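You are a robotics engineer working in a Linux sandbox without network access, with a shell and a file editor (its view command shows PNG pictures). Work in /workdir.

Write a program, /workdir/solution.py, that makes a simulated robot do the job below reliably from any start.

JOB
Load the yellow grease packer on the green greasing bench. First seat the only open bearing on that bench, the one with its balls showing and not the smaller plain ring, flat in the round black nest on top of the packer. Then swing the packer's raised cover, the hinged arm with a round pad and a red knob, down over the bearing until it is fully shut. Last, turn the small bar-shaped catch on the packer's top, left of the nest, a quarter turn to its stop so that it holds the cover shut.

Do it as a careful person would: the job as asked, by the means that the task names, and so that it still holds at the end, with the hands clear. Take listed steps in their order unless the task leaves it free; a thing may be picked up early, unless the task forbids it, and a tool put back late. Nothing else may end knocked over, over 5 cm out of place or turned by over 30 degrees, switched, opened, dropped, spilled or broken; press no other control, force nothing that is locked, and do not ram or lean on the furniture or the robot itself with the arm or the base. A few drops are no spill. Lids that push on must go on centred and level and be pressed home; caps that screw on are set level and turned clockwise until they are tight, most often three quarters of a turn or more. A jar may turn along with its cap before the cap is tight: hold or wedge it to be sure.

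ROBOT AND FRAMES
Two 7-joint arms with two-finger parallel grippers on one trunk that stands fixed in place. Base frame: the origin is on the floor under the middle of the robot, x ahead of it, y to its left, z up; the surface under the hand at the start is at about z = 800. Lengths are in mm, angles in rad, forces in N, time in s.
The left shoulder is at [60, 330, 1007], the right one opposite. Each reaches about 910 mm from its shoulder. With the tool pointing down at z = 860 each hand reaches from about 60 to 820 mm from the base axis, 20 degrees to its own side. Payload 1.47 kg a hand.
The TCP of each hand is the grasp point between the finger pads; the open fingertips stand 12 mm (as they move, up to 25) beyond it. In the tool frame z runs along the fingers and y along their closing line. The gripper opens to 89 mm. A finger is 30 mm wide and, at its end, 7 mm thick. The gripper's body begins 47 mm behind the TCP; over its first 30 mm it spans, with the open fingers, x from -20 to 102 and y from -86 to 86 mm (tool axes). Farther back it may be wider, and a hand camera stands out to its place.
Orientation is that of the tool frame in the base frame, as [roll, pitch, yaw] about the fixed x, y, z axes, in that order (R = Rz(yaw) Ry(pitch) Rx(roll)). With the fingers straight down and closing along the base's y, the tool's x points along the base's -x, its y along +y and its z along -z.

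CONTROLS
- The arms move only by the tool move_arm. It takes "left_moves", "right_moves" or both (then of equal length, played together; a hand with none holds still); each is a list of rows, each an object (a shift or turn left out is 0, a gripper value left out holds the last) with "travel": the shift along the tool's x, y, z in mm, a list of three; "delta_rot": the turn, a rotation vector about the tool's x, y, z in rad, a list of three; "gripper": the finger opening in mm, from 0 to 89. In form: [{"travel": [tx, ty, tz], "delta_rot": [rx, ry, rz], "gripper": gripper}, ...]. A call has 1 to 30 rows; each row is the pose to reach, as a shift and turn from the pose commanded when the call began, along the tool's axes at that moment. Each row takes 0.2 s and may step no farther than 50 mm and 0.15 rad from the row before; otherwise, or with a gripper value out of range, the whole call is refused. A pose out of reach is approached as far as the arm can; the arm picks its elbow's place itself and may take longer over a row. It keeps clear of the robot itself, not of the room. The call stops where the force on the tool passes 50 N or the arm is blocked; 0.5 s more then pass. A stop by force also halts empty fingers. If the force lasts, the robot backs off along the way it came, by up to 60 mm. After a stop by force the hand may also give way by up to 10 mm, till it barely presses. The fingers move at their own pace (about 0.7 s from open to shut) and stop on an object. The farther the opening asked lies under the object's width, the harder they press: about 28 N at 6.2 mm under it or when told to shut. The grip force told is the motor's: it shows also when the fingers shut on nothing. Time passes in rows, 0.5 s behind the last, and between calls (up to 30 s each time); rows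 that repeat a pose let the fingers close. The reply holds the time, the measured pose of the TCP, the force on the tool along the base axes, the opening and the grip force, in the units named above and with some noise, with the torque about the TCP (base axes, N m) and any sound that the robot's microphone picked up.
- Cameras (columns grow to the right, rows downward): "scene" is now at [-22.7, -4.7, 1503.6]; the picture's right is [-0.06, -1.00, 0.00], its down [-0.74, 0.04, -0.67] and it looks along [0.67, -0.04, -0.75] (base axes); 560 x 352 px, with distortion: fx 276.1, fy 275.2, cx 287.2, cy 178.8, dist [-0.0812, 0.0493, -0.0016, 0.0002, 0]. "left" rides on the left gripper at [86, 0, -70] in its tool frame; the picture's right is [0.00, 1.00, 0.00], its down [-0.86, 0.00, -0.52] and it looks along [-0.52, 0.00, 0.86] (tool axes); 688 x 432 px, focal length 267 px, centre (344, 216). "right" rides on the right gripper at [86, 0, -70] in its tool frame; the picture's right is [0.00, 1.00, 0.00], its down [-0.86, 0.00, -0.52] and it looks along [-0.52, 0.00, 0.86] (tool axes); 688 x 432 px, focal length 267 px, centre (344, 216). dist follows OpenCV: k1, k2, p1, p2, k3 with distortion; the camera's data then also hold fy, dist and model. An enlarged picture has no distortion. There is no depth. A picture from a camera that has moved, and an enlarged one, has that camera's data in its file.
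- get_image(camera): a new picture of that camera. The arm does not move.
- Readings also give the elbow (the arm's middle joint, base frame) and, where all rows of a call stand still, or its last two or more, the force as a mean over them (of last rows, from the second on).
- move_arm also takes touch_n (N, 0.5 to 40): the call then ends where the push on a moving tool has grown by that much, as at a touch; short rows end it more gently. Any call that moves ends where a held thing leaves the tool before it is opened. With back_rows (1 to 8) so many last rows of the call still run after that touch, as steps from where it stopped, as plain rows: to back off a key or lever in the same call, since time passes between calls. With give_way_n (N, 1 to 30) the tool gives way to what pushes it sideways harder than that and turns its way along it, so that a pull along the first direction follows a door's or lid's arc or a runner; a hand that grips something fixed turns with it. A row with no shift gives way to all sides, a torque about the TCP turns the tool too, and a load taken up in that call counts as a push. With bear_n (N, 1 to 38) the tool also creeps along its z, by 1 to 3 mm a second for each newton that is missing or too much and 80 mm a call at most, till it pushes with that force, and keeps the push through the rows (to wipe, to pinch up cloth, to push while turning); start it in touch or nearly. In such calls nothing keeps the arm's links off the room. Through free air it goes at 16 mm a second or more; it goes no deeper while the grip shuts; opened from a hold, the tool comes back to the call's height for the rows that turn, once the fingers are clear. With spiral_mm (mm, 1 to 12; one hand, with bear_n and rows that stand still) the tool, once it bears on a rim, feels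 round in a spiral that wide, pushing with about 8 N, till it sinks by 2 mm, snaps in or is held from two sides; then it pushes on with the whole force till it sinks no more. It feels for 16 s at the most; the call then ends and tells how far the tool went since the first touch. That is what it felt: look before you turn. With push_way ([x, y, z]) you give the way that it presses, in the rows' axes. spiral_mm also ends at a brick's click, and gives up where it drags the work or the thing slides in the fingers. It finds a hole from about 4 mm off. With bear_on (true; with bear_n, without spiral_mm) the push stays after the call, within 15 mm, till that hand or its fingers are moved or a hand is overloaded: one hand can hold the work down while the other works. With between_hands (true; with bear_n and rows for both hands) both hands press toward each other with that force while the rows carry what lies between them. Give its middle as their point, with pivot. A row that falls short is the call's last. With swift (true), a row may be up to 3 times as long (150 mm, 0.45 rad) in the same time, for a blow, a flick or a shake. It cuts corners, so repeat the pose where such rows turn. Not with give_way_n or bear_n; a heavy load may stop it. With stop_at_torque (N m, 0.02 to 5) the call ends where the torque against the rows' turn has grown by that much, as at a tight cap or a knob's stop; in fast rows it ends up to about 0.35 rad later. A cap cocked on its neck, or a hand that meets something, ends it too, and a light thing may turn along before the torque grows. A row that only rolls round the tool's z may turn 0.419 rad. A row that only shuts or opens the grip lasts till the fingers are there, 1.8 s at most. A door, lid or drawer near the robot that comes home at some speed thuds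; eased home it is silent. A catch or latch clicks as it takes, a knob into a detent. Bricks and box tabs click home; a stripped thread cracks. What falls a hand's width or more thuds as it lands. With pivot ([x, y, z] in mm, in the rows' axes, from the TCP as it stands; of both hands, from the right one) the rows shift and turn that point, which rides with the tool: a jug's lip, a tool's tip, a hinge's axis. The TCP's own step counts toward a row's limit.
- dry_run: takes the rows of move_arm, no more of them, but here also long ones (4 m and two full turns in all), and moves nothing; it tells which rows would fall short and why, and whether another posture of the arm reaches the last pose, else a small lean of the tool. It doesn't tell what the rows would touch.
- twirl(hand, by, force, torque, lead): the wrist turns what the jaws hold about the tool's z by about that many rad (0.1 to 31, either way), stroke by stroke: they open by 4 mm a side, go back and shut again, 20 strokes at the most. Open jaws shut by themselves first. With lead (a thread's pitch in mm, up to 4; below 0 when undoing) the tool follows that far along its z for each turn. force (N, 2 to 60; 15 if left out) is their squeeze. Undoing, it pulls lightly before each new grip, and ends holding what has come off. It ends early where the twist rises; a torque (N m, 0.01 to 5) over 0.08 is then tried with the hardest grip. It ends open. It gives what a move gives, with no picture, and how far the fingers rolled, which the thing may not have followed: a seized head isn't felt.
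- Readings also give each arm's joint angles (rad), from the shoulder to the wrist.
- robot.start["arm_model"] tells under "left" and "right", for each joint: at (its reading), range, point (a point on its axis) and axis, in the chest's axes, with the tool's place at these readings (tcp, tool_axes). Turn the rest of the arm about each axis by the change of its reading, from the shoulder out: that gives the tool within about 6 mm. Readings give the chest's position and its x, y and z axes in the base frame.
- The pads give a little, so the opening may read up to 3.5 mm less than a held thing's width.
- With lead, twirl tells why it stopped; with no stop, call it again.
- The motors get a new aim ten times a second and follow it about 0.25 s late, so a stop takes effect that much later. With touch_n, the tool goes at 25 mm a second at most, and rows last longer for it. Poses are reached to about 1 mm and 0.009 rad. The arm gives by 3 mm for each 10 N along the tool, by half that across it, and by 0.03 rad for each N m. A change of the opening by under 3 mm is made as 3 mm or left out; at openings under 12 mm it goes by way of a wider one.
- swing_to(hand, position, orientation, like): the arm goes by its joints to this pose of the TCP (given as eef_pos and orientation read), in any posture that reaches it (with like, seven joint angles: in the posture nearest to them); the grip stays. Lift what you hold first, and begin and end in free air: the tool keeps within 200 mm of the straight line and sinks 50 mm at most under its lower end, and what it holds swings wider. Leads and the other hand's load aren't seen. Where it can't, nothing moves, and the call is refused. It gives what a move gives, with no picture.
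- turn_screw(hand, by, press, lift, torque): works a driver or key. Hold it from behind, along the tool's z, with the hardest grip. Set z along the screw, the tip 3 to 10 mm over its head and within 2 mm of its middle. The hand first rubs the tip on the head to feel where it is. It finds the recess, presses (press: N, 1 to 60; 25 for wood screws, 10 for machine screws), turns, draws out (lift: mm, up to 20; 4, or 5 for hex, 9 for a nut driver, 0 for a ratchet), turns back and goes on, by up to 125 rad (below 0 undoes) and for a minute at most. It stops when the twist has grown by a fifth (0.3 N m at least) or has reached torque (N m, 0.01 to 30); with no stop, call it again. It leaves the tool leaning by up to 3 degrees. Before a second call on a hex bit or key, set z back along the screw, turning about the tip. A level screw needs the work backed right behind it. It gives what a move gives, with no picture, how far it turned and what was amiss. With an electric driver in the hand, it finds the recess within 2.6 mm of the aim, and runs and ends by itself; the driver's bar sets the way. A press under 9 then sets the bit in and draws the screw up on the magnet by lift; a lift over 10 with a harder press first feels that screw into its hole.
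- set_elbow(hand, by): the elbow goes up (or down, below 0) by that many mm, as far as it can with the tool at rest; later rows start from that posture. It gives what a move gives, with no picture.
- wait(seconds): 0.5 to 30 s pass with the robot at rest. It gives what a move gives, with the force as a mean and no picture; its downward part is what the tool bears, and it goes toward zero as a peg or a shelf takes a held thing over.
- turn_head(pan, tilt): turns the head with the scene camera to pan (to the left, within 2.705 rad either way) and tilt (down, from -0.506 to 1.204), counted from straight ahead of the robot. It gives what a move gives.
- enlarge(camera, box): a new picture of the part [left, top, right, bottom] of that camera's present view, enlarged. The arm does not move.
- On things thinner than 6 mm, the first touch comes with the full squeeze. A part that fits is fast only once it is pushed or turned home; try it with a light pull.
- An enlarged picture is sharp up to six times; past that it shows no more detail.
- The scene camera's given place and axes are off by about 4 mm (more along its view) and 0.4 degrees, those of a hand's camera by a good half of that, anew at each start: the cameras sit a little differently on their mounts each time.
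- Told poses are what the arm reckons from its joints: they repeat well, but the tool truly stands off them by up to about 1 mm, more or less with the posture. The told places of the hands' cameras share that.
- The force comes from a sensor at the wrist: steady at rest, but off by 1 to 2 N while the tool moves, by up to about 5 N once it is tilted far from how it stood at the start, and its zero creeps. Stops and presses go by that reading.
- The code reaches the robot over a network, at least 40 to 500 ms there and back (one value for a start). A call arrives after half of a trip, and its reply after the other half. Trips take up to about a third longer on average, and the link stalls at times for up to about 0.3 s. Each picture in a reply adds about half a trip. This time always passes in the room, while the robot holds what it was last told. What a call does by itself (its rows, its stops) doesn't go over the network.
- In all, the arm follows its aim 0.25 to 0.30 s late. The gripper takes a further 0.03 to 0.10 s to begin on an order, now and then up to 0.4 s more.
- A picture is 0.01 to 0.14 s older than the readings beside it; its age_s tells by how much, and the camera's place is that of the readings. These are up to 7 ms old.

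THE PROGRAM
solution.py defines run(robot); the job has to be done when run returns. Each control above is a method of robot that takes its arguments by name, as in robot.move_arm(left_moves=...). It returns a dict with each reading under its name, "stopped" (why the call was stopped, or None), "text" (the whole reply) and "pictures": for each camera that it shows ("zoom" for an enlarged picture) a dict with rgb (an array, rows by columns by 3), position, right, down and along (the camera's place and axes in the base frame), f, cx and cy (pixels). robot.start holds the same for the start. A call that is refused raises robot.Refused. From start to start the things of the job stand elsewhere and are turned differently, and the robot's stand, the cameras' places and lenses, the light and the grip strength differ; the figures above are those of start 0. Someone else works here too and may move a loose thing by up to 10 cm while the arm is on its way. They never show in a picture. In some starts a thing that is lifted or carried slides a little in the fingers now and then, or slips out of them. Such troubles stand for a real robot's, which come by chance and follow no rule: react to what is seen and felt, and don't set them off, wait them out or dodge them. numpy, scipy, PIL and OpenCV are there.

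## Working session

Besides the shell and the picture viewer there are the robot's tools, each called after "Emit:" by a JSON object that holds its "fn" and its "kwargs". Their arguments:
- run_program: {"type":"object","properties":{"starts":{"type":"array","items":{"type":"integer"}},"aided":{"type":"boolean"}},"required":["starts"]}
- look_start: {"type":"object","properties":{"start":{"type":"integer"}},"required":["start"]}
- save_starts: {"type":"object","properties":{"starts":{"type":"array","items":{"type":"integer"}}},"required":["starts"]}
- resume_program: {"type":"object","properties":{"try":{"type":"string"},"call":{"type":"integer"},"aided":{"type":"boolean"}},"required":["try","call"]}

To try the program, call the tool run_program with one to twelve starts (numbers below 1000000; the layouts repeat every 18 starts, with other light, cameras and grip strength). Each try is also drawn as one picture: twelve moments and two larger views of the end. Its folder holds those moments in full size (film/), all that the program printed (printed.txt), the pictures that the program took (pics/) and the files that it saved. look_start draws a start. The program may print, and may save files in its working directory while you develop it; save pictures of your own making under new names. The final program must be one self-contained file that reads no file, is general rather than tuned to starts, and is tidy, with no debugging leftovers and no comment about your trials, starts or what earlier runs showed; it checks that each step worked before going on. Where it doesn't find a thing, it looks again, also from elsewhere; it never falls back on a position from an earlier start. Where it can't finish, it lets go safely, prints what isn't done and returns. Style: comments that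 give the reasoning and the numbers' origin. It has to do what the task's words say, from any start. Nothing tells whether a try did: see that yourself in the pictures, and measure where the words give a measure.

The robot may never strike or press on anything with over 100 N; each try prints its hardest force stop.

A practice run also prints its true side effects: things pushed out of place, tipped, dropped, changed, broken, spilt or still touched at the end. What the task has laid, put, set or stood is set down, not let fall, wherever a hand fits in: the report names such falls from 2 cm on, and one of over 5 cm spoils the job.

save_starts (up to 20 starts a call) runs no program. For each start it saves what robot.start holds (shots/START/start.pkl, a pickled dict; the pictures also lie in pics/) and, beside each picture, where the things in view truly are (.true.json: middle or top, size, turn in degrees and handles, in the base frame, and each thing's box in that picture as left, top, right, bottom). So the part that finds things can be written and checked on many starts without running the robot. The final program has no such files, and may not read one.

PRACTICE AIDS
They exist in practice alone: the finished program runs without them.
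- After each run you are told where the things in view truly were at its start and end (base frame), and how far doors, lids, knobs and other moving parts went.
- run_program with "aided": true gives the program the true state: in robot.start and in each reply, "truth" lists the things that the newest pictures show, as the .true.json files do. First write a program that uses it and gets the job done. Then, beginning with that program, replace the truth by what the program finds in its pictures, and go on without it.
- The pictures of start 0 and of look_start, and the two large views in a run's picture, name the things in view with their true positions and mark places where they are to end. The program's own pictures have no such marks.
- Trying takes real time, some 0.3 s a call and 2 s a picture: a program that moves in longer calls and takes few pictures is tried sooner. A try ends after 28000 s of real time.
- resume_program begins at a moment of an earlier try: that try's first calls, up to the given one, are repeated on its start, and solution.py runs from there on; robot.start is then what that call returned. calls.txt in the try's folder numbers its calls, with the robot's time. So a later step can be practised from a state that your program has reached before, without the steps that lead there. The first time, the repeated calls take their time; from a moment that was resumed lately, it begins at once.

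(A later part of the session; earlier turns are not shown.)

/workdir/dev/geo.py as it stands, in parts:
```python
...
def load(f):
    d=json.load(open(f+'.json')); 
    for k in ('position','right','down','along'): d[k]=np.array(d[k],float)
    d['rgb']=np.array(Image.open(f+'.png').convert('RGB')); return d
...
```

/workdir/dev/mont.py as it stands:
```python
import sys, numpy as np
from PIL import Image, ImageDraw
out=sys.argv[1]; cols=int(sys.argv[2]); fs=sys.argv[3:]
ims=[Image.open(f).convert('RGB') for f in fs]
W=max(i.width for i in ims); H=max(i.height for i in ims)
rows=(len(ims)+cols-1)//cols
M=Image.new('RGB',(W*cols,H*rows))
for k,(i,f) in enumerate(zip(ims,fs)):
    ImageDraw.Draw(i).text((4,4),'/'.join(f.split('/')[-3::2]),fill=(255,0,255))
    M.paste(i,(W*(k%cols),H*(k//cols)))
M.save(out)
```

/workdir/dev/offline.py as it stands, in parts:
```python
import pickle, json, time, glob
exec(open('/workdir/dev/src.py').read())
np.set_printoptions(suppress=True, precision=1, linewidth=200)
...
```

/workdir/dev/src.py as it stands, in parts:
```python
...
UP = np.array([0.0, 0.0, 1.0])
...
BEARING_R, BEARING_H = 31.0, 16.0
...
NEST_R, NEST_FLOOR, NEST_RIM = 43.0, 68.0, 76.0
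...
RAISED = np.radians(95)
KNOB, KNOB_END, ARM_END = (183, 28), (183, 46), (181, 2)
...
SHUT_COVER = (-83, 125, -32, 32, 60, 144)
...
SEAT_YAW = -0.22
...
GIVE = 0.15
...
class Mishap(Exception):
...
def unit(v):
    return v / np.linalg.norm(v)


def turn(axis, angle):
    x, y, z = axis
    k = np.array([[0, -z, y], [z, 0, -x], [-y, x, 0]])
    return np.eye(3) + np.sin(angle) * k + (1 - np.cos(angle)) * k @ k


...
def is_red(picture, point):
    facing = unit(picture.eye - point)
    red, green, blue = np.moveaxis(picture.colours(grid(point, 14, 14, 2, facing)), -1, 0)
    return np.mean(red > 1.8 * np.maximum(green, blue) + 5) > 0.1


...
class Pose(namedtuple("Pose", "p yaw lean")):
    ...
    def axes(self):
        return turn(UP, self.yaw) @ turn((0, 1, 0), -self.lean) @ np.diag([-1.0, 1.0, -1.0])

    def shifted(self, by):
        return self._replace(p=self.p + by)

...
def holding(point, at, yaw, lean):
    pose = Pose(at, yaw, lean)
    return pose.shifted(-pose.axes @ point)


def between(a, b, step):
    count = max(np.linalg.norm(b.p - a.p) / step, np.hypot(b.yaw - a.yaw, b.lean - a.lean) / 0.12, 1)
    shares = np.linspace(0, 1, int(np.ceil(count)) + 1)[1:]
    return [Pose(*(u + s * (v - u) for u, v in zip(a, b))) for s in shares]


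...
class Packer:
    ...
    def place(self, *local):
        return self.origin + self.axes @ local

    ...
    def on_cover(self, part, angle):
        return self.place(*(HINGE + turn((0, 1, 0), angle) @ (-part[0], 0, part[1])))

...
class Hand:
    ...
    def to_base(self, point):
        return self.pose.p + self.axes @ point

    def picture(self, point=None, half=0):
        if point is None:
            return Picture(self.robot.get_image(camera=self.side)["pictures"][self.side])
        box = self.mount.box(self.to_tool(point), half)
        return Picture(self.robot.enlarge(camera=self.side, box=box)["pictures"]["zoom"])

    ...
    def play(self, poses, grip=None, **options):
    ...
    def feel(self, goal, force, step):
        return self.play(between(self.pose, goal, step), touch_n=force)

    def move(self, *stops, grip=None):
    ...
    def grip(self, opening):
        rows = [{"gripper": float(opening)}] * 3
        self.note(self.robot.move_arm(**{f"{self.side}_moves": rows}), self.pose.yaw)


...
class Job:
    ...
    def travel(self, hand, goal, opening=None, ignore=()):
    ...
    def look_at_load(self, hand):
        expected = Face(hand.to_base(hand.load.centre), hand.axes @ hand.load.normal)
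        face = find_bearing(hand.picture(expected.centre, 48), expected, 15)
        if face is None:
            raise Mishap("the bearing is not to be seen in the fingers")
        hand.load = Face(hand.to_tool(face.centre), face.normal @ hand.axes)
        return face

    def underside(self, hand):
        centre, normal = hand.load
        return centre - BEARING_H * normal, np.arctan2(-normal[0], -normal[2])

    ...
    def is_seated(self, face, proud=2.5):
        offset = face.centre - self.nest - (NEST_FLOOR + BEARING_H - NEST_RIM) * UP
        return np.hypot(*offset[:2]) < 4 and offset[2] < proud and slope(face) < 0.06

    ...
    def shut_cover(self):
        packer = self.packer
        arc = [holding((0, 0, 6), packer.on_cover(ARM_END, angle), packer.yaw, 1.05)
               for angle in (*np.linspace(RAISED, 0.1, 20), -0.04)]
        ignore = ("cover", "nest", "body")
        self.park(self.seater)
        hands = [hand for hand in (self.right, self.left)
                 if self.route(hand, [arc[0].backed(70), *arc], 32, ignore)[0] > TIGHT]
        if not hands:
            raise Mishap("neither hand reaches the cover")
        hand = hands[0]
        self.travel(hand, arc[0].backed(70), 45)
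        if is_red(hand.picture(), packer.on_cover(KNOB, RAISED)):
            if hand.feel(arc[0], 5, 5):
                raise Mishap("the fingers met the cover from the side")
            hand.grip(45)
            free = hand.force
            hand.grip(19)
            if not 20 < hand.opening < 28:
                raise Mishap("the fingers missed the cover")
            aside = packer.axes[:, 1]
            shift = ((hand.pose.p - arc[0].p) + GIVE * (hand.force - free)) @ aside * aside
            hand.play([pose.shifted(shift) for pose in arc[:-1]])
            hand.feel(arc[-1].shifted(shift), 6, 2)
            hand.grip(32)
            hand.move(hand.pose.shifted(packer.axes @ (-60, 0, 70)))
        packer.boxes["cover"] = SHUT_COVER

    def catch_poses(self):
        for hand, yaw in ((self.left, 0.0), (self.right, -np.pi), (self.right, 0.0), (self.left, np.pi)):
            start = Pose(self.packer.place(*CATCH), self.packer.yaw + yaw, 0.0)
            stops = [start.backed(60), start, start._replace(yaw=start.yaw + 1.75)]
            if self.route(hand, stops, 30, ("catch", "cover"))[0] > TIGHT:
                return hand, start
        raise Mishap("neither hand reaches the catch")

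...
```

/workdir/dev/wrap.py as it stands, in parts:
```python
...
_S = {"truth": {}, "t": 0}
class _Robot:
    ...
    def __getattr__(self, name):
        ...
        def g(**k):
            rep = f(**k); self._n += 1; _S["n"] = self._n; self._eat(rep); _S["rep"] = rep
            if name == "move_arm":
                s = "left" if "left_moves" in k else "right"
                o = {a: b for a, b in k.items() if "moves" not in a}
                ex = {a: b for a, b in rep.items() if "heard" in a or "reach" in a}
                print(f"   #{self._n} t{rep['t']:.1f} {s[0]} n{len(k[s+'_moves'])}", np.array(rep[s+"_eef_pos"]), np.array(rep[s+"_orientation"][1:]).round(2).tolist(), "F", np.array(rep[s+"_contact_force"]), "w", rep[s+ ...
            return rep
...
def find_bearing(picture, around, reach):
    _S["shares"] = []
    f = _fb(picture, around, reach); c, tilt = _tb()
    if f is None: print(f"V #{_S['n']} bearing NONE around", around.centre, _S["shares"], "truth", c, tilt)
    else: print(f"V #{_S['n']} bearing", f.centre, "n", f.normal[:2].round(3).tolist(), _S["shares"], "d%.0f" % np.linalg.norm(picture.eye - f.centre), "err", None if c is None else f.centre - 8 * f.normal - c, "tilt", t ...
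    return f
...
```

View /tmp/m1.png

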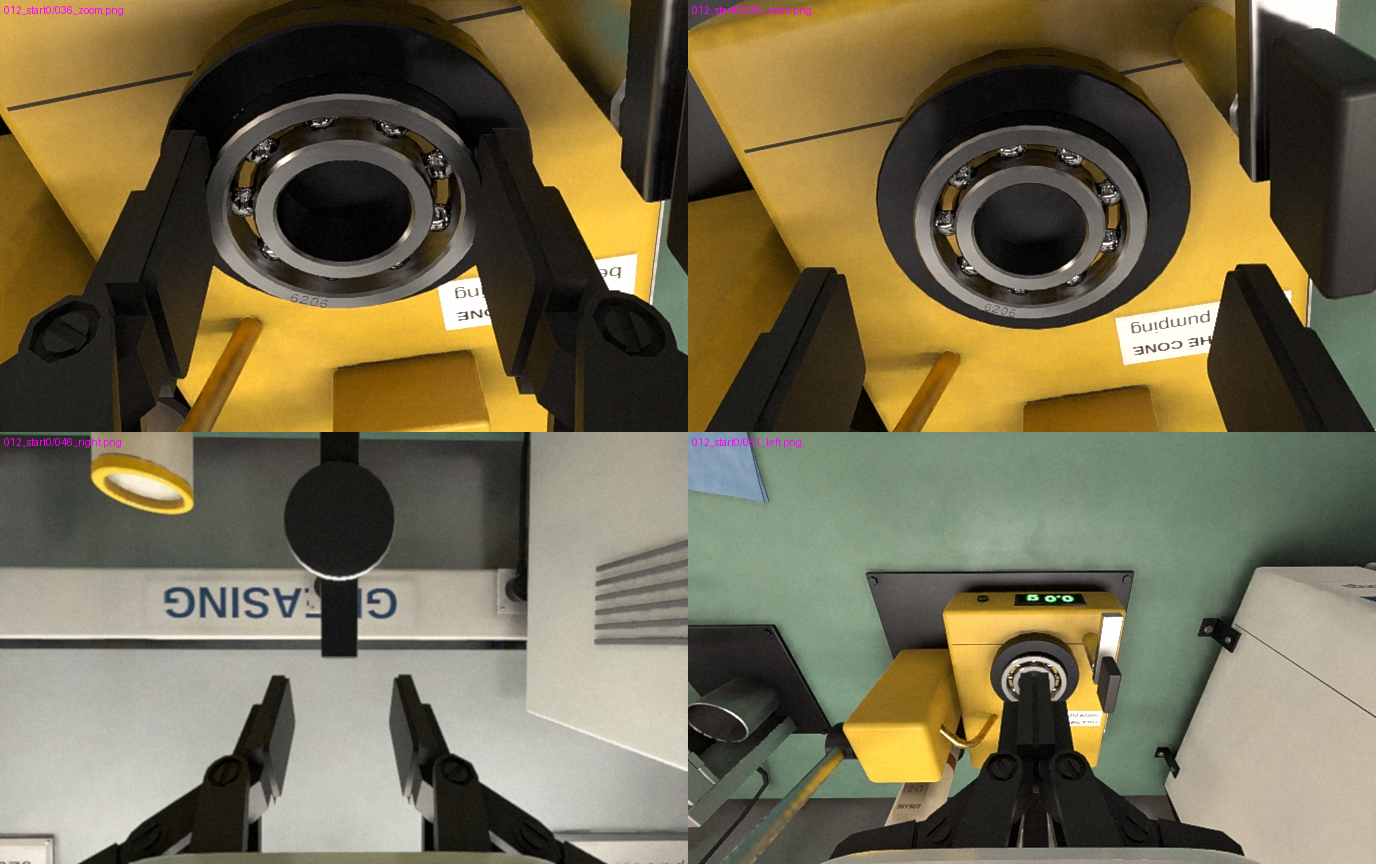

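```bash
cd /workdir && python3 - <<'EOF'
s=open('dev/src.py').read()
def rep(a,b,n=1):
    global s
    assert s.count(a)==n,(a,s.count(a))
    s=s.replace(a,b)
a=s.index("        if is_red(hand.picture(), packer.on_cover(KNOB, RAISED)):"); b=s.index("    def catch_poses(")
s=s[:a]+'''        if hand.feel(arc[0], 5, 5):
            raise Mishap("the fingers met the cover from the side")
        hand.grip(45)
        free = hand.force
        hand.grip(19)
        if not 20 < hand.opening < 28:
            raise Mishap("the fingers missed the cover")
        aside = packer.axes[:, 1]
        shift = ((hand.pose.p - arc[0].p) + GIVE * (hand.force - free)) @ aside * aside
        hand.play([pose.shifted(shift) for pose in arc[:-1]])
        hand.feel(arc[-1].shifted(shift), 6, 2)
        hand.grip(32)
        hand.move(hand.pose.shifted(packer.axes @ (-60, 0, 70)))
        packer.boxes["cover"] = SHUT_COVER

'''+s[b:]
open('dev/src.py','w').write(s)
EOF
cat dev/src.py dev/wrap.py > solution.py
```

```text
(no output)
```

Emit:
{"fn": "run_program", "kwargs": {"starts": [0,7,15], "aided": true}}

```text
start 0: the program ran to its end; ended at 82 s after 48 calls; force stops 0; side effects: greaser clamp is still touched; picture: runs/013_start0/film.png
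truly, at the start (base frame, mm): open bearing middle [270.0, -2.0, 808.0], turned 67.0 degrees; grease packer nest top [615.0, -25.0, 868.0], turned -90.0 degrees; grease packer clamp middle [741.0, -25.0, 1009.0], turned to 95.0 degrees (shut 0.0, open 95.0); grease packer catch middle [571.0, 28.0, 922.0], turned to 90.0 degrees (shut 0.0, open 90.0); shrink freezer power switch middle [510.0, 240.0, 1000.0], turned to 90.0 degrees (shut 0.0, open 90.0); inner ring middle [370.0, 0.0, 808.0], turned 78.0 degrees; inner ring middle [270.0, -2.0, 808.0], turned to -0.0 degrees (shut 0.0, open 360.0); shrink freezer door middle [528.0, 460.0, 990.0], turned to 0.0 degrees (shut 0.0, open 115.0); grease pump lever middle [640.0, -200.0, 1024.0], turned to -0.0 degrees (shut 0.0, open 50.0)
truly, at the end (base frame, mm): open bearing middle [616.0, -24.0, 876.0], turned 60.0 degrees; grease packer nest top [615.0, -25.0, 868.0], turned -90.0 degrees; grease packer clamp middle [617.0, -25.0, 902.0], turned to 0.2 degrees (shut 0.0, open 95.0); grease packer catch middle [571.0, 28.0, 922.0], turned to 90.0 degrees (shut 0.0, open 90.0); inner ring middle [616.0, -24.0, 876.0], turned to 0.2 degrees (shut 0.0, open 360.0); grease pump lever middle [640.0, -200.0, 1024.0], turned to -0.0 degrees (shut 0.0, open 50.0); inner ring middle [370.0, 0.0, 808.0], turned 78.0 degrees; grease cartridge middle [751.0, -150.0, 895.0], turned -90.0 degrees; shrink freezer power switch middle [510.0, 240.0, 1000.0], turned to 90.0 degrees (shut 0.0, open 90.0); shrink freezer door middle [528.0, 460.0, 990.0], turned to 0.0 degrees (shut 0.0, open 115.0); grease rag middle [360.0, -298.0, 801.0], its own corners [[270.0, -232.0, 801.0], [271.0, -233.0, 803.0], [466.0, -272.0, 802.0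], [466.0, -269.0, 801.0]], 53% lying open
truly, parts that move: grease packer clamp turns from 0 (shut) to 95 (open) degrees: 95 at the start, 0.2 to 95 on the way, 0.2 at the end; grease packer catch turns from 0 (shut) to 90 (open) degrees: 90 at the start, 90 to 90 on the way, 90 at the end; shrink freezer power switch turns from 0 (shut) to 90 (open) degrees: 90 at the start, 90 to 90 on the way, 90 at the end; inner ring turns from 0 (shut) to 360 (open) degrees: -0 at the start, -0 to -0 on the way, -0 at the end; shrink freezer door turns from 0 (shut) to 115 (open) degrees: 0 at the start, 0 to 0 on the way, 0 at the end; grease pump lever turns from 0 (shut) to 50 (open) degrees: -0 at the start, -0 to -0 on the way, -0 at the end; ball dispenser plunger slides from 0 (shut) to 23 (open) mm: -0 at the start, -0 to -0 on the way, -0 at the end; ball dispenser reset button slides from 0 (shut) to 4 (open) mm: -0 at the start, -0 to -0 on the way, -0 at the end
 59.2 j3,7 -0.236 -2.866   
V #31 bearing [614.7 -24.1 908.2] n [-0.093, 0.042] [0.88] d123 err [-0.5  0.6 -1.7] tilt 5
> tilt_in #31 t44
   #32 t45.5 l n1 [610.6 -23.3 914.1] [0.05, 2.93] F [ 0.   0.3 -1.8] w 59.2 j3,7 -0.248 -2.855   
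   #33 t46.4 l n1 [610.1 -23.3 914.6] [0.05, 2.94] F [ 0.   0.  -1.8] w 59.2 j3,7 -0.246 -2.852   
   #34 t48.3 l n5 [609.4 -23.5 908.3] [0.06, 2.93] F [ 0.4 -0.4 -1.8] w 59.2 j3,7 -0.244 -2.852 {'touch_n': 2.5} stopped in row 5 (left hand): the force on the tool changed by as much as was asked; the commanded pose now lies on the row's line 
   #35 t49.6 l n10 [609.8 -23.1 908.5] [0.05, 2.93] F [ 0.8 -0.8 -1.6] w 59.2 j3,7 -0.239 -2.861 {'touch_n': 2.5} stopped in row 3 (left hand): the force on the tool changed by as much as was asked; the commanded pose now lies on the row's line 
   #36 t51.9 l n8 [614.2 -24.4 904.2] [-0.1, 2.93] F [ 1.3 -1.1 -1.5] w 59.2 j3,7 -0.202 -2.864 {'touch_n': 5}  
   #37 t54.0 l n6 [614.3 -24.3 899.4] [-0.1, 2.93] F [ 0.1  0.  -1.4] w 59.2 j3,7 -0.197 -2.864 {'touch_n': 6} stopped in row 6 (left hand): the force on the tool changed by as much as was asked; the commanded pose now lies on the row's line 
V #38 bearing [614.5 -23.2 883.6] n [-0.018, 0.028] [0.83] d123 err [-0.4  0.5 -1.4] tilt 1
   #39 t55.7 l n3 [614.3 -24.3 899.3] [-0.1, 2.93] F [-0.1  0.1  0.2] w 75.5 j3,7 -0.197 -2.864   
   #40 t56.8 l n2 [611.7 -24.5 934.3] [-0.0, 2.93] F [ 0.3 -0.2 -0.2] w 75.5 j3,7 -0.211 -2.854   
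V #41 bearing [613.2 -22.8 883.8] n [-0.008, 0.004] [0.92] d149 err [-2.7  1.2 -0.2] tilt 0
> shut_cover #41 t57
   #42 t62.6 l n24 [ 284.7  332.8 1134.9] [-0.0, -2.45] F [0.4 0.4 0.3] w 75.5 j3,7 -0.312 -2.08   
   #43 t64.3 l n5 [ 270.   419.6 1179.8] [0.0, -2.25] F [ 0.  -0.2  0.1] w 75.5 j3,7 -0.4 -2.103   
   #44 t69.5 r n17 [ 677.4  -23.8 1116.2] [1.04, -3.12] F [-0.1  0.6 -0.2] w 45.1 j3,7 -0.194 -1.78   
   #45 t74.0 r n15 [ 737.7  -22.2 1080.5] [1.05, -3.14] F [ 0.   0.3 -0.1] w 45.1 j3,7 -0.208 -1.775 {'touch_n': 5}  
   #46 t75.3 r n3 [ 737.8  -22.4 1080.5] [1.05, -3.14] F [-0.1  0.5  0. ] w 45.1 j3,7 -0.206 -1.777   
   #47 t77.0 r n3 [ 737.8  -25.  1080.7] [1.05, -3.14] F [-2.9 -3.3  0. ] w 24.1 j3,7 -0.206 -1.784   
   #48 t81.7 r n20 [552.2 -25.2 930.2] [1.09, 3.13] F [17.4  2.3  6.8] w 24.1 j3,7 -0.148 -0.799   {'heard': 'thud'}
! shut_cover: the right arm fell short of its goal
Not done: shutting the cover, checking the cover, turning the catch (the right arm fell short of its goal).
END t 81.7

start 7: the program ran to its end; ended at 65 s after 36 calls; force stops 0; side effects: dry bearing is still touched; picture: runs/013_start7/film.png
truly, at the start (base frame, mm): open bearing middle [660.0, 143.0, 808.0], turned 155.0 degrees; grease packer nest top [615.0, -25.0, 868.0], turned -90.0 degrees; grease packer clamp middle [741.0, -25.0, 1009.0], turned to 95.0 degrees (shut 0.0, open 95.0); grease packer catch middle [571.0, 28.0, 922.0], turned to 90.0 degrees (shut 0.0, open 90.0); grease pump lever middle [640.0, -200.0, 1024.0], turned to -0.0 degrees (shut 0.0, open 50.0); shrink freezer power switch middle [510.0, 240.0, 1000.0], turned to 90.0 degrees (shut 0.0, open 90.0); steel ball middle [670.0, -400.0, 1028.0], turned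 90.0 degrees; grease rag middle [360.0, -298.0, 801.0], its own corners [[270.0, -232.0, 801.0], [271.0, -233.0, 803.0], [466.0, -272.0, 802.0], [466.0, -269.0, 801.0]], 53% lying open; steel ball middle [670.0, -400.0, 1014.0], turned 90.0 degrees; steel ball middle [670.0, -400.0, 1000.0], turned 90.0 degrees
truly, at the end (base frame, mm): open bearing middle [517.0, 122.0, 834.0], turned 152.0 degrees; grease packer nest top [615.0, -25.0, 868.0], turned -90.0 degrees; grease packer clamp middle [741.0, -25.0, 1009.0], turned to 95.0 degrees (shut 0.0, open 95.0); grease packer catch middle [571.0, 28.0, 922.0], turned to 90.0 degrees (shut 0.0, open 90.0); inner ring middle [517.0, 122.0, 834.0], turned to -23.4 degrees (shut 0.0, open 360.0); inner ring middle [461.0, 140.0, 808.0], turned 78.0 degrees; grease cartridge middle [751.0, -150.0, 895.0], turned -90.0 degrees; shrink freezer door middle [528.0, 460.0, 990.0], turned to 0.0 degrees (shut 0.0, open 115.0); grease pump lever middle [640.0, -200.0, 1024.0], turned to -0.0 degrees (shut 0.0, open 50.0); grease rag middle [360.0, -298.0, 801.0], its own corners [[270.0, -232.0, 801.0], [271.0, -233.0, 803.0], [466.0, -272.0, 802.0], [466.0, -269.0, 801.0]], 53% lying open; steel ball middle [670.0, -400.0, 1028.0], turned 90.0 degrees; steel ball middle [670.0, -400.0, 1014.0], turned 90.0 degrees; steel ball middle [670.0, -400.0, 1000.0], turned 90.0 degrees; steel ball middle [670.0, -400.0, 986.0], turned 90.0 degrees; ball dispenser plunger middle [629.0, -400.0, 918.0], slid to -0.0 (shut 0.0, open 23.0)
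truly, parts that move: grease packer clamp turns from 0 (shut) to 95 (open) degrees: 95 at the start, 95 to 95 on the way, 95 at the end; grease packer catch turns from 0 (shut) to 90 (open) degrees: 90 at the start, 90 to 90 on the way, 90 at the end; grease pump lever turns from 0 (shut) to 50 (open) degrees: -0 at the start, -0 to -0 on the way, -0 at the end; shrink freezer power switch turns from 0 (shut) to 90 (open) degrees: 90 at the start, 90 to 90 on the way, 90 at the end; shrink freezer door turns from 0 (shut) to 115 (open) degrees: 0 at the start, 0 to 0 on the way, 0 at the end; ball dispenser plunger slides from 0 (shut) to 23 (open) mm: -0 at the start, -0 to -0 on the way, -0 at the end; inner ring turns from 0 (shut) to 360 (open) degrees: 0 at the start, 0 to 0 on the way, -0 at the end; inner ring turns from 0 (shut) to 360 (open) degrees: -0.1 at the start, -0.1 to -0.1 on the way, -0.1 at the end
4 143.4 815.1] n [0.006, -0.009] [0.84] d143 err [ 3.3  0.4 -0.9] tilt 0
   #20 t35.1 r n6 [663.1 142.8 838.8] [0.4, -2.74] F [ 0.  -0.8 -0.1] w 0.0 j3,7 -0.129 -2.815 {'touch_n': 5}  
> slide #20 t35
   #21 t36.7 r n5 [652.4 124.9 838.9] [0.4, -2.75] F [-0.1 -0.7  0.2] w 0.0 j3,7 -0.133 -2.812 {'touch_n': 10}  
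   #22 t42.2 r n24 [535.7 124.4 838.5] [0.4, -2.74] F [ 0.3 -1.4 -0.1] w 0.0 j3,7 -0.211 -2.632 {'touch_n': 10}  
   #23 t43.3 r n2 [526.7 123.7 838.5] [0.4, -2.74] F [ 0.1 -1.  -0.3] w 0.0 j3,7 -0.243 -2.641 {'touch_n': 10}  
   #24 t44.7 r n4 [505.  114.9 918.1] [0.4, -2.74] F [-0.9 -0.8 -0.3] w 0.0 j3,7 -0.25 -2.611   
> advance #24 t45
P seat left yaw 0.30 lean 0.00 [-89.9 149.8  27.8] cpu 0.3
   #25 t49.5 r n19 [ 268.8 -419.6 1180.5] [-0.0, 2.24] F [-0.1  0.   0.1] w 0.0 j3,7 -0.431 -2.025   
   #26 t54.5 l n21 [526.3 121.9 916.4] [-0.01, -2.85] F [ 0.7 -0.5  0.2] w 76.0 j3,7 -0.475 -2.512   
V #27 bearing [536.2 127.6 811.7] n [-0.008, -0.005] [0.88] d200 err [ 2.3  1.7 -4.3] tilt 0
R ring [-158.6  169.7]
> advance #27 t54
P relay left yaw 0.30 lean 0.60 [-85.2 151.7  26. ] cpu 0.7
   #28 t57.4 l n6 [481.9 111.4 900.7] [0.61, -2.84] F [ 0.3 -0.4  0.3] w 76.0 j3,7 -0.4 -1.438   
V #29 bearing [539.  128.1 813.8] n [0.006, 0.001] [0.69, 0.44, 0.42, 0.42] d194 err [ 5.   2.1 -2.2] tilt 0
R ring [-154.3  165.7]
   #30 t59.1 l n2 [519.  121.9 852.5] [0.6, -2.84] F [ 0.4 -0.7  0.4] w 76.0 j3,7 -0.443 -1.395   
V #31 bearing [538.4 128.1 814.3] n [0.003, 0.004] [0.77, 0.42, 0.39, 0.37] d139 err [ 4.3  2.  -1.7] tilt 0
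   #32 t61.6 l n6 [533.2 126.5 829.7] [0.6, -2.84] F [ 0.1 -0.6  0.1] w 76.0 j3,7 -0.534 -1.367 {'touch_n': 5}  
> pick_up #32 t62
   #33 t63.1 l n3 [533.2 126.3 829.7] [0.6, -2.84] F [ 0.  -0.6  0.3] w 61.2 j3,7 -0.534 -1.365   
   #34 t64.3 l n2 [515.9 121.4 856.1] [0.6, -2.85] F [ 0.3 -0.2 -1.5] w 61.2 j3,7 -0.504 -1.419   
> set_down #34 t64
V #35 bearing NONE around [521.1 123.1 840.7] [0.59, 0.4, 0.39, 0.47] truth [517. 122. 834.] 1
! set_down: the bearing is not to be seen in the fingers
! advance: the bearing is not to be seen in the fingers
> recover #35 t64
> set_down #35 t64
V #36 bearing NONE around [521.1 123.1 840.7] [0.63, 0.38, 0.4, 0.41] truth [517. 122. 834.] 1
! set_down: the bearing is not to be seen in the fingers
! recover: the bearing is not to be seen in the fingers
Not done: seating the bearing, shutting the cover, checking the cover, turning the catch (the bearing is not to be seen in the fingers).
END t 64.3

start 15: the program ran to its end; ended at 71 s after 39 calls; force stops 0; side effects: greaser clamp is still touched; picture: runs/013_start15/film.png
truly, at the start (base frame, mm): open bearing middle [525.0, 50.0, 808.0], turned 164.0 degrees; grease packer nest top [665.0, 25.0, 868.0], turned -90.0 degrees; grease packer clamp middle [791.0, 25.0, 1009.0], turned to 95.0 degrees (shut 0.0, open 95.0); grease packer catch middle [621.0, 78.0, 922.0], turned to 90.0 degrees (shut 0.0, open 90.0); shrink freezer power switch middle [560.0, 290.0, 1000.0], turned to 90.0 degrees (shut 0.0, open 90.0); grease pump lever middle [690.0, -150.0, 1024.0], turned to -0.0 degrees (shut 0.0, open 50.0); grease rag middle [410.0, -248.0, 801.0], its own corners [[320.0, -182.0, 801.0], [321.0, -183.0, 803.0], [516.0, -222.0, 802.0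], [516.0, -219.0, 801.0]], 53% lying open; inner ring middle [420.0, 45.0, 808.0], turned 78.0 degrees; inner ring middle [525.0, 50.0, 808.0], turned to 0.0 degrees (shut 0.0, open 360.0); steel ball middle [720.0, -350.0, 1028.0], turned 90.0 degrees
truly, at the end (base frame, mm): open bearing middle [664.0, 25.0, 876.0], turned 161.0 degrees; grease packer nest top [665.0, 25.0, 868.0], turned -90.0 degrees; grease packer clamp middle [667.0, 25.0, 902.0], turned to 0.2 degrees (shut 0.0, open 95.0); grease packer catch middle [621.0, 78.0, 922.0], turned to 90.0 degrees (shut 0.0, open 90.0); inner ring middle [664.0, 25.0, 876.0], turned to 0.0 degrees (shut 0.0, open 360.0); grease pump lever middle [690.0, -150.0, 1024.0], turned to -0.0 degrees (shut 0.0, open 50.0); inner ring middle [420.0, 45.0, 808.0], turned 78.0 degrees; grease cartridge middle [801.0, -100.0, 895.0], turned -90.0 degrees; shrink freezer power switch middle [560.0, 290.0, 1000.0], turned to 90.0 degrees (shut 0.0, open 90.0); grease rag middle [410.0, -248.0, 801.0], its own corners [[320.0, -182.0, 801.0], [321.0, -183.0, 803.0], [516.0, -222.0, 802.0], [516.0, -219.0, 801.0]], 53% lying open; shrink freezer door middle [577.0, 510.0, 990.0], turned to 0.0 degrees (shut 0.0, open 115.0); steel ball cup middle [738.0, -342.0, 834.0], turned 90.0 degrees
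truly, parts that move: grease packer clamp turns from 0 (shut) to 95 (open) degrees: 95 at the start, 0.2 to 95 on the way, 0.2 at the end; grease packer catch turns from 0 (shut) to 90 (open) degrees: 90 at the start, 90 to 90 on the way, 90 at the end; shrink freezer power switch turns from 0 (shut) to 90 (open) degrees: 90 at the start, 90 to 90 on the way, 90 at the end; grease pump lever turns from 0 (shut) to 50 (open) degrees: -0 at the start, -0 to -0 on the way, -0 at the end; inner ring turns from 0 (shut) to 360 (open) degrees: 0 at the start, 0 to 0 on the way, 0 at the end; shrink freezer door turns from 0 (shut) to 115 (open) degrees: 0 at the start, 0 to 0 on the way, 0 at the end; ball dispenser plunger slides from 0 (shut) to 23 (open) mm: -0 at the start, -0 to -0 on the way, -0 at the end; inner ring turns from 0 (shut) to 360 (open) degrees: 0 at the start, 0 to 0 on the way, 0 at the end
1, 2.92] F [ 0.5 -0.2 -2. ] w 60.8 j3,7 -0.641 -2.95   
   #21 t32.5 l n8 [666.5  22.5 922.8] [-0.02, 2.93] F [-0.1 -0.1 -1.7] w 60.8 j3,7 -0.553 -3.053   
V #22 bearing [666.3  21.4 909.1] n [0.002, -0.003] [0.89] d120 err [ 2.3 -1.5 -0.9] tilt 1
> tilt_in #22 t32
   #23 t33.8 l n2 [663.8  25.  913.3] [0.15, 2.92] F [ 0.3 -0.1 -1.4] w 60.8 j3,7 -0.513 -3.061   
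   #24 t34.8 l n1 [664.2  25.6 912.9] [0.14, 2.92] F [ 0.3  0.  -1.9] w 60.8 j3,7 -0.513 -3.06   
   #25 t36.3 l n4 [663.4  25.1 907.7] [0.15, 2.93] F [ 0.4 -0.1 -1.7] w 60.8 j3,7 -0.511 -3.054 {'touch_n': 2.5}  
   #26 t38.4 l n11 [662.2  25.5 906.8] [0.15, 2.93] F [ 1.   0.1 -1.6] w 60.8 j3,7 -0.51 -3.053 {'touch_n': 2.5} stopped in row 8 (left hand): the force on the tool changed by as much as was asked; the commanded pose now lies on the row's line 
   #27 t41.4 l n8 [666.4  24.5 902.9] [-0.02, 2.93] F [ 0.3  0.2 -1.9] w 60.8 j3,7 -0.449 -3.035 {'touch_n': 5}  
   #28 t43.6 l n6 [666.4  24.6 897.6] [-0.02, 2.92] F [ 0.2  0.1 -1.4] w 60.8 j3,7 -0.443 -3.039 {'touch_n': 6} stopped in row 6 (left hand): the force on the tool changed by as much as was asked; the commanded pose now lies on the row's line 
V #29 bearing [666.4  23.6 883.9] n [-0.041, -0.001] [0.85] d121 err [ 2.7 -1.4 -1.1] tilt 1
   #30 t45.3 l n3 [666.4  24.6 897.5] [-0.02, 2.92] F [ 0.2 -0.1  0.1] w 76.4 j3,7 -0.443 -3.039   
   #31 t46.3 l n2 [665.8  23.7 934.5] [-0.0, 2.92] F [ 0.3 -0.2  0.1] w 76.4 j3,7 -0.438 -3.023   
V #32 bearing [665.8  23.9 883.9] n [-0.02, 0.006] [0.92] d148 err [ 1.9 -1.1 -0.1] tilt 0
> shut_cover #32 t46
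   #33 t52.1 l n24 [ 286.   363.  1146.9] [-0.0, -2.38] F [ 0.1 -0.4  0. ] w 76.4 j3,7 -0.407 -1.997   
   #34 t53.6 l n4 [ 270.8  419.9 1180.7] [0.0, -2.25] F [0.  0.1 0.2] w 76.4 j3,7 -0.438 -2.011   
   #35 t59.1 r n19 [ 731.2   22.4 1114.4] [1.05, -3.12] F [ 1.1  0.3 -0.4] w 45.2 j3,7 -0.192 -1.911   
   #36 t62.8 r n14 [ 791.9   23.4 1080. ] [1.05, 3.13] F [ 1.3 -0.5 -0.8] w 45.2 j3,7 -0.161 -1.983 {'touch_n': 5}  
   #37 t64.8 r n3 [ 791.4   25.3 1080.1] [1.05, 3.13] F [ 1.1  0.2 -0.7] w 45.2 j3,7 -0.161 -1.981   
   #38 t66.5 r n3 [ 791.4   25.4 1079.1] [1.05, 3.13] F [ 0.9 -0.5 -0.7] w 23.9 j3,7 -0.162 -1.977   
   #39 t71.1 r n20 [597.5  25.1 933.7] [1.07, 3.13] F [ 4.2  2.6 11.3] w 23.7 j3,7 -0.358 -0.922   {'heard': 'thud'}
! shut_cover: the right arm fell short of its goal
Not done: shutting the cover, checking the cover, turning the catch (the right arm fell short of its goal).
END t 71.1
```

```bash
cd /workdir && grep -A14 "^> seat" runs/013_start0/printed.txt | cut -c1-170; grep "^N" runs/013_start*/printed.txt; head -32 runs/013_start7/printed.txt | cut -c1-170;  python3 dev/mont.py /tmp/m1.png 2 $(ls runs/013_start7/pics/*.png | tail -7 | head -6)
```

```text
> seat #18 t25
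   #19 t29.7 l n18 [488.3 -61.1 859.6] [0.0, 2.93] F [-0.3 -0.3 -1. ] w 59.6 j3,7 -0.216 -2.684   
   #20 t31.1 l n3 [488.2 -59.5 921.8] [-0.01, 2.93] F [ 0.1  0.2 -1.7] w 59.6 j3,7 -0.208 -2.672   
   #21 t33.5 l n8 [613.  -24.9 923.4] [0.0, 2.92] F [-0.1  0.  -2. ] w 59.6 j3,7 -0.223 -2.869   
V #22 bearing [614.6 -24.4 908. ] n [-0.015, 0.01] [0.86] d123 err [-0.2  0.5 -2. ] tilt 0
> tilt_in #22 t34
   #23 t34.8 l n2 [608.9 -24.2 913.8] [0.14, 2.93] F [-0.1 -0.3 -1.6] w 59.6 j3,7 -0.291 -2.836   
   #24 t35.7 l n1 [608.6 -24.7 914.3] [0.15, 2.93] F [ 0.  -0.2 -2. ] w 59.6 j3,7 -0.293 -2.833   
   #25 t37.4 l n5 [608.8 -23.9 906.3] [0.14, 2.93] F [ 0.   0.5 -2.3] w 59.6 j3,7 -0.286 -2.838 {'touch_n': 2.5}  
   #26 t39.2 l n10 [608.1 -24.2 906.5] [0.14, 2.93] F [-0.3 -0.3 -1.9] w 59.2 j3,7 -0.284 -2.836 {'touch_n': 2.5} stopped in row 6 (left hand): the force on the tool chan
   #27 t41.5 l n8 [612.6 -25.2 905. ] [0.0, 2.93] F [-0.3 -0.4  2.3] w 59.2 j3,7 -0.243 -2.875 {'touch_n': 5}  
   #28 t43.1 l n6 [612.2 -24.6 903.3] [-0.0, 2.93] F [-0.5  0.4 -1. ] w 59.2 j3,7 -0.241 -2.871 {'touch_n': 6} stopped in row 5 (left hand): the force on the tool changed
V #29 bearing [613.8 -23.8 888. ] n [-0.092, 0.051] [0.88] d123 err [-0.4  0.8 -2. ] tilt 5
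   #30 t44.4 l n1 [612.7 -24.9 923.8] [-0.01, 2.93] F [-0.1  0.  -1.5] w 59.2 j3,7 -0.236 -2.866   
V #31 bearing [614.7 -24.1 908.2] n [-0.093, 0.042] [0.88] d123 err [-0.5  0.6 -1.7] tilt 5
runs/013_start0/printed.txt:N find_packer [606. -21. 876.] yaw 0.10 [] err [-9.  4.  0.]
runs/013_start0/printed.txt:N measure_nest [612.7 -24.  874.9] yaw 0.55 [0.88, 1.0] err [-2.3  1.  -1.1]
runs/013_start0/printed.txt:Not done: shutting the cover, checking the cover, turning the catch (the right arm fell short of its goal).
runs/013_start15/printed.txt:N find_packer [666.  15. 876.] yaw -0.10 [] err [  1. -10.   0.]
runs/013_start15/printed.txt:N measure_nest [665.8  23.7 875.8] yaw 0.29 [0.88, 1.0] err [ 0.8 -1.3 -0.2]
runs/013_start15/printed.txt:Not done: shutting the cover, checking the cover, turning the catch (the right arm fell short of its goal).
runs/013_start7/printed.txt:N find_packer [609. -24. 876.] yaw -0.10 [] err [-6.  1.  0.]
runs/013_start7/printed.txt:N measure_nest [617.  -25.4 872.6] yaw 0.06 [0.9, 1.0] err [ 2.  -0.4 -3.4]
runs/013_start7/printed.txt:Not done: seating the bearing, shutting the cover, checking the cover, turning the catch (the bearing is not to be seen in the fingers).
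> find_packer #None t0
   #1 t2.6 l n9 [ 269.4  420.1 1180.3] [-0.0, -2.24] F [ 0.  -0.1  0.2] w 88.8 j3,7 -0.389 -2.135   
   #2 t4.9 r n8 [ 270.  -419.6 1179.5] [-0.0, 2.24] F [-0.3  0.2  0. ] w 88.8 j3,7 -0.461 -1.941   
N find_packer [609. -24. 876.] yaw -0.10 [] err [-6.  1.  0.]
> search #4 t6
V #7 bearing NONE around [451.5 141.2 816. ] [0.34, 0.39, 0.34, 0.39] truth [660. 143. 808.] 0
V #8 bearing [668.1 145.8 805.8] n [0.001, -0.001] [0.81] d992 err [  8.1   2.8 -10.2] tilt 0
R ring [-150.3  164.9]
> measure_nest #8 t8
   #9 t13.0 l n17 [559.3 -47.9 992.7] [-0.0, 2.92] F [ 0.3 -0.3 -0.1] w 76.0 j3,7 -0.227 -2.779   
   #11 t15.1 l n5 [619.1 -24.7 935.9] [0.0, 2.92] F [0.1 0.1 0.2] w 76.0 j3,7 -0.251 -2.875   
N measure_nest [617.  -25.4 872.6] yaw 0.06 [0.9, 1.0] err [ 2.  -0.4 -3.4]
> advance #12 t15
P slide right yaw 0.40 lean 0.40 [ 50.8 170.9  38.4] cpu 1.2
   #13 t22.0 l n24 [ 283.8  332.2 1134.1] [-0.0, -2.45] F [-0.1  0.   0.1] w 76.0 j3,7 -0.33 -2.053   
   #14 t23.6 l n5 [ 270.2  420.1 1180.3] [0.0, -2.24] F [ 0.1  0.  -0.1] w 76.0 j3,7 -0.412 -2.068   
   #15 t29.4 r n24 [441.1 130.1 918.8] [0.4, -2.74] F [-0.2 -1.1 -0.8] w 0.0 j3,7 -0.239 -2.429   
   #16 t31.2 r n6 [635.4 133.1 921.4] [0.39, -2.74] F [-0.1 -0.2  0.3] w 0.0 j3,7 -0.159 -2.822   
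V #17 bearing [663.6 142.3 813.4] n [-0.004, -0.007] [0.74, 0.59, 0.46, 0.64] d195 err [ 3.7 -0.6 -2.6] tilt 0
R ring [-150.3  164.9]
   #18 t33.0 r n2 [652.7 136.5 863. ] [0.4, -2.74] F [-0.1 -1.  -0.3] w 0.0 j3,7 -0.14 -2.817   
V #19 bearing [663.4 143.4 815.1] n [0.006, -0.009] [0.84] d143 err [ 3.3  0.4 -0.9] tilt 0
   #20 t35.1 r n6 [663.1 142.8 838.8] [0.4, -2.74] F [ 0.  -0.8 -0.1] w 0.0 j3,7 -0.129 -2.815 {'touch_n': 5}  
> slide #20 t35
   #21 t36.7 r n5 [652.4 124.9 838.9] [0.4, -2.75] F [-0.1 -0.7  0.2] w 0.0 j3,7 -0.133 -2.812 {'touch_n': 10}  
   #22 t42.2 r n24 [535.7 124.4 838.5] [0.4, -2.74] F [ 0.3 -1.4 -0.1] w 0.0 j3,7 -0.211 -2.632 {'touch_n': 10}  
   #23 t43.3 r n2 [526.7 123.7 838.5] [0.4, -2.74] F [ 0.1 -1.  -0.3] w 0.0 j3,7 -0.243 -2.641 {'touch_n': 10}  
   #24 t44.7 r n4 [505.  114.9 918.1] [0.4, -2.74] F [-0.9 -0.8 -0.3] w 0.0 j3,7 -0.25 -2.611   
> advance #24 t45
P seat left yaw 0.30 lean 0.00 [-89.9 149.8  27.8] cpu 0.3
   #25 t49.5 r n19 [ 268.8 -419.6 1180.5] [-0.0, 2.24] F [-0.1  0.   0.1] w 0.0 j3,7 -0.431 -2.025   
   #26 t54.5 l n21 [526.3 121.9 916.4] [-0.01, -2.85] F [ 0.7 -0.5  0.2] w 76.0 j3,7 -0.475 -2.512   
```

View /tmp/m1.png

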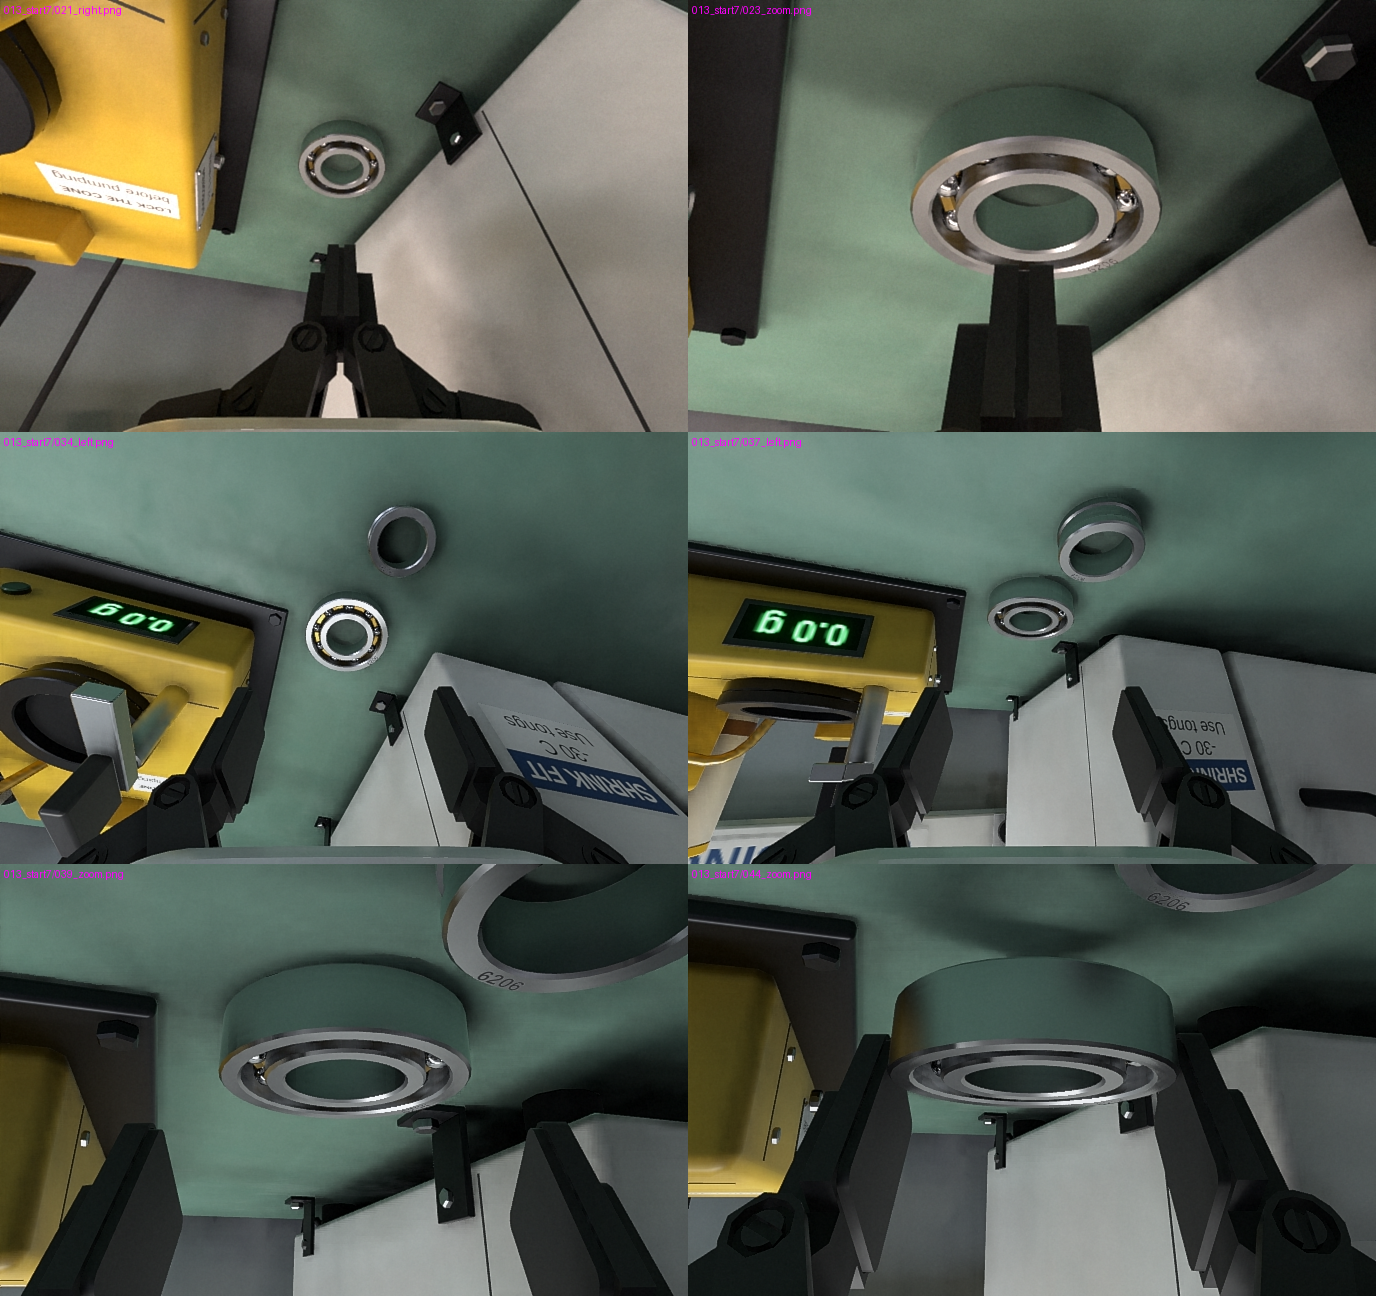

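```bash
cd /workdir && cat > dev/exp_seat.py <<'EOF'

def variant(self, hand, target, ahead, yaw, v):
    foot, level = self.underside(hand)
    tip, h, a0, fs, bias, fl, fd, mode = v
    tipped = level + tip
    for _ in range(2):
        hand.move(holding(foot, target + a0 * ahead + 8 * UP, yaw, tipped))
    s = [hand.feel(holding(foot, target + a0 * ahead + h * UP, yaw, tipped), 2.5, 1.5)]
    p0 = hand.pose.p
    s.append(hand.feel(hand.pose.shifted(-(a0 + 3.5) * ahead), fs, 0.5))
    slid = (p0 - hand.pose.p) @ ahead
    edge = foot + BEARING_R * unit(np.cross(hand.load.normal, (0, 1, 0))) + 2 * hand.load.normal
    at = hand.to_base(edge) - bias * ahead
    if mode == 0:
        s.append(hand.play([holding(edge, at, yaw, lean) for lean in np.linspace(tipped, level, 9)[1:]], touch_n=fl))
        f1 = hand.force
        s.append(hand.feel(hand.pose.shifted(-9 * UP), fd, 1.5))
    elif mode == 1:
        poses = [holding(edge, at, yaw, lean) for lean in np.linspace(tipped, level, 9)[1:]]
        poses += between(poses[-1], poses[-1].shifted(-9 * UP), 1.5)
        s.append(hand.play(poses, touch_n=fl)); f1 = hand.force
    else:
        s.append(hand.play([holding(edge, at, yaw, lean) for lean in np.linspace(tipped, level, 11)[1:]], bear_n=fl, push_way=(-ahead @ hand.axes).tolist()))
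        f1 = hand.force
        s.append(hand.feel(hand.pose.shifted(-9 * UP), fd, 1.5))
    return f"{''.join('T' if x else '-' for x in s)} slid {slid:.1f} F{f1}"
VAR = {"V0": (0.16, 1.8, 2.5, 2.5, 0.3, 5, 6, 0), "V1": (0.16, 1.8, 3.5, 4, 1.0, 10, 7, 0), "V2": (0.2, 2.5, 4, 4, 1.0, 10, 7, 1), "V3": (0.2, 2.5, 4, 3, 0.0, 5, 7, 2)}
def seat(self, hand):
    packer, yaw = self.packer, self.packer.yaw + SEAT_YAW
    ahead, aside, _ = turn(UP, yaw).T
    foot, lean = self.underside(hand)
    self.travel(hand, holding(foot, packer.place(-125, -35, 30), yaw, lean))
    hand.move(holding(foot, packer.place(-125, -35, NEST_RIM + 18), yaw, lean))
    self.travel(hand, holding(foot, self.nest + 18 * UP, yaw, lean))
    self.look_at_load(hand)
    _S["quiet"] = True
    for offset in (0, 1, -1, 0):
        for name, v in VAR.items():
            lean = self.underside(hand)[1]
            txt = variant(self, hand, self.nest + offset * aside, ahead, yaw, v)
            face = self.look_at_load(hand)
            print("X", name, offset, "OK  " if self.is_seated(face, 4) else "MISS", f"lean {lean:.2f}", txt, face.centre - self.nest, hand.opening)
            hand.move(hand.pose.shifted(20 * UP))
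            if abs(self.underside(hand)[1]) > 0.25: raise SystemExit
    raise SystemExit
Job.seat = seat
_run2 = run
def run(robot):
    try: _run2(robot)
    except SystemExit: pass
EOF
sed -i 's/            if name == "move_arm":/            if name == "move_arm" and not _S.get("quiet"):/; s/^    if f is None: print/    if _S.get("quiet"): return f\n    if f is None: print/' dev/wrap.py
cat dev/src.py dev/wrap.py dev/exp_seat.py > solution.py
```

```text
(no output)
```

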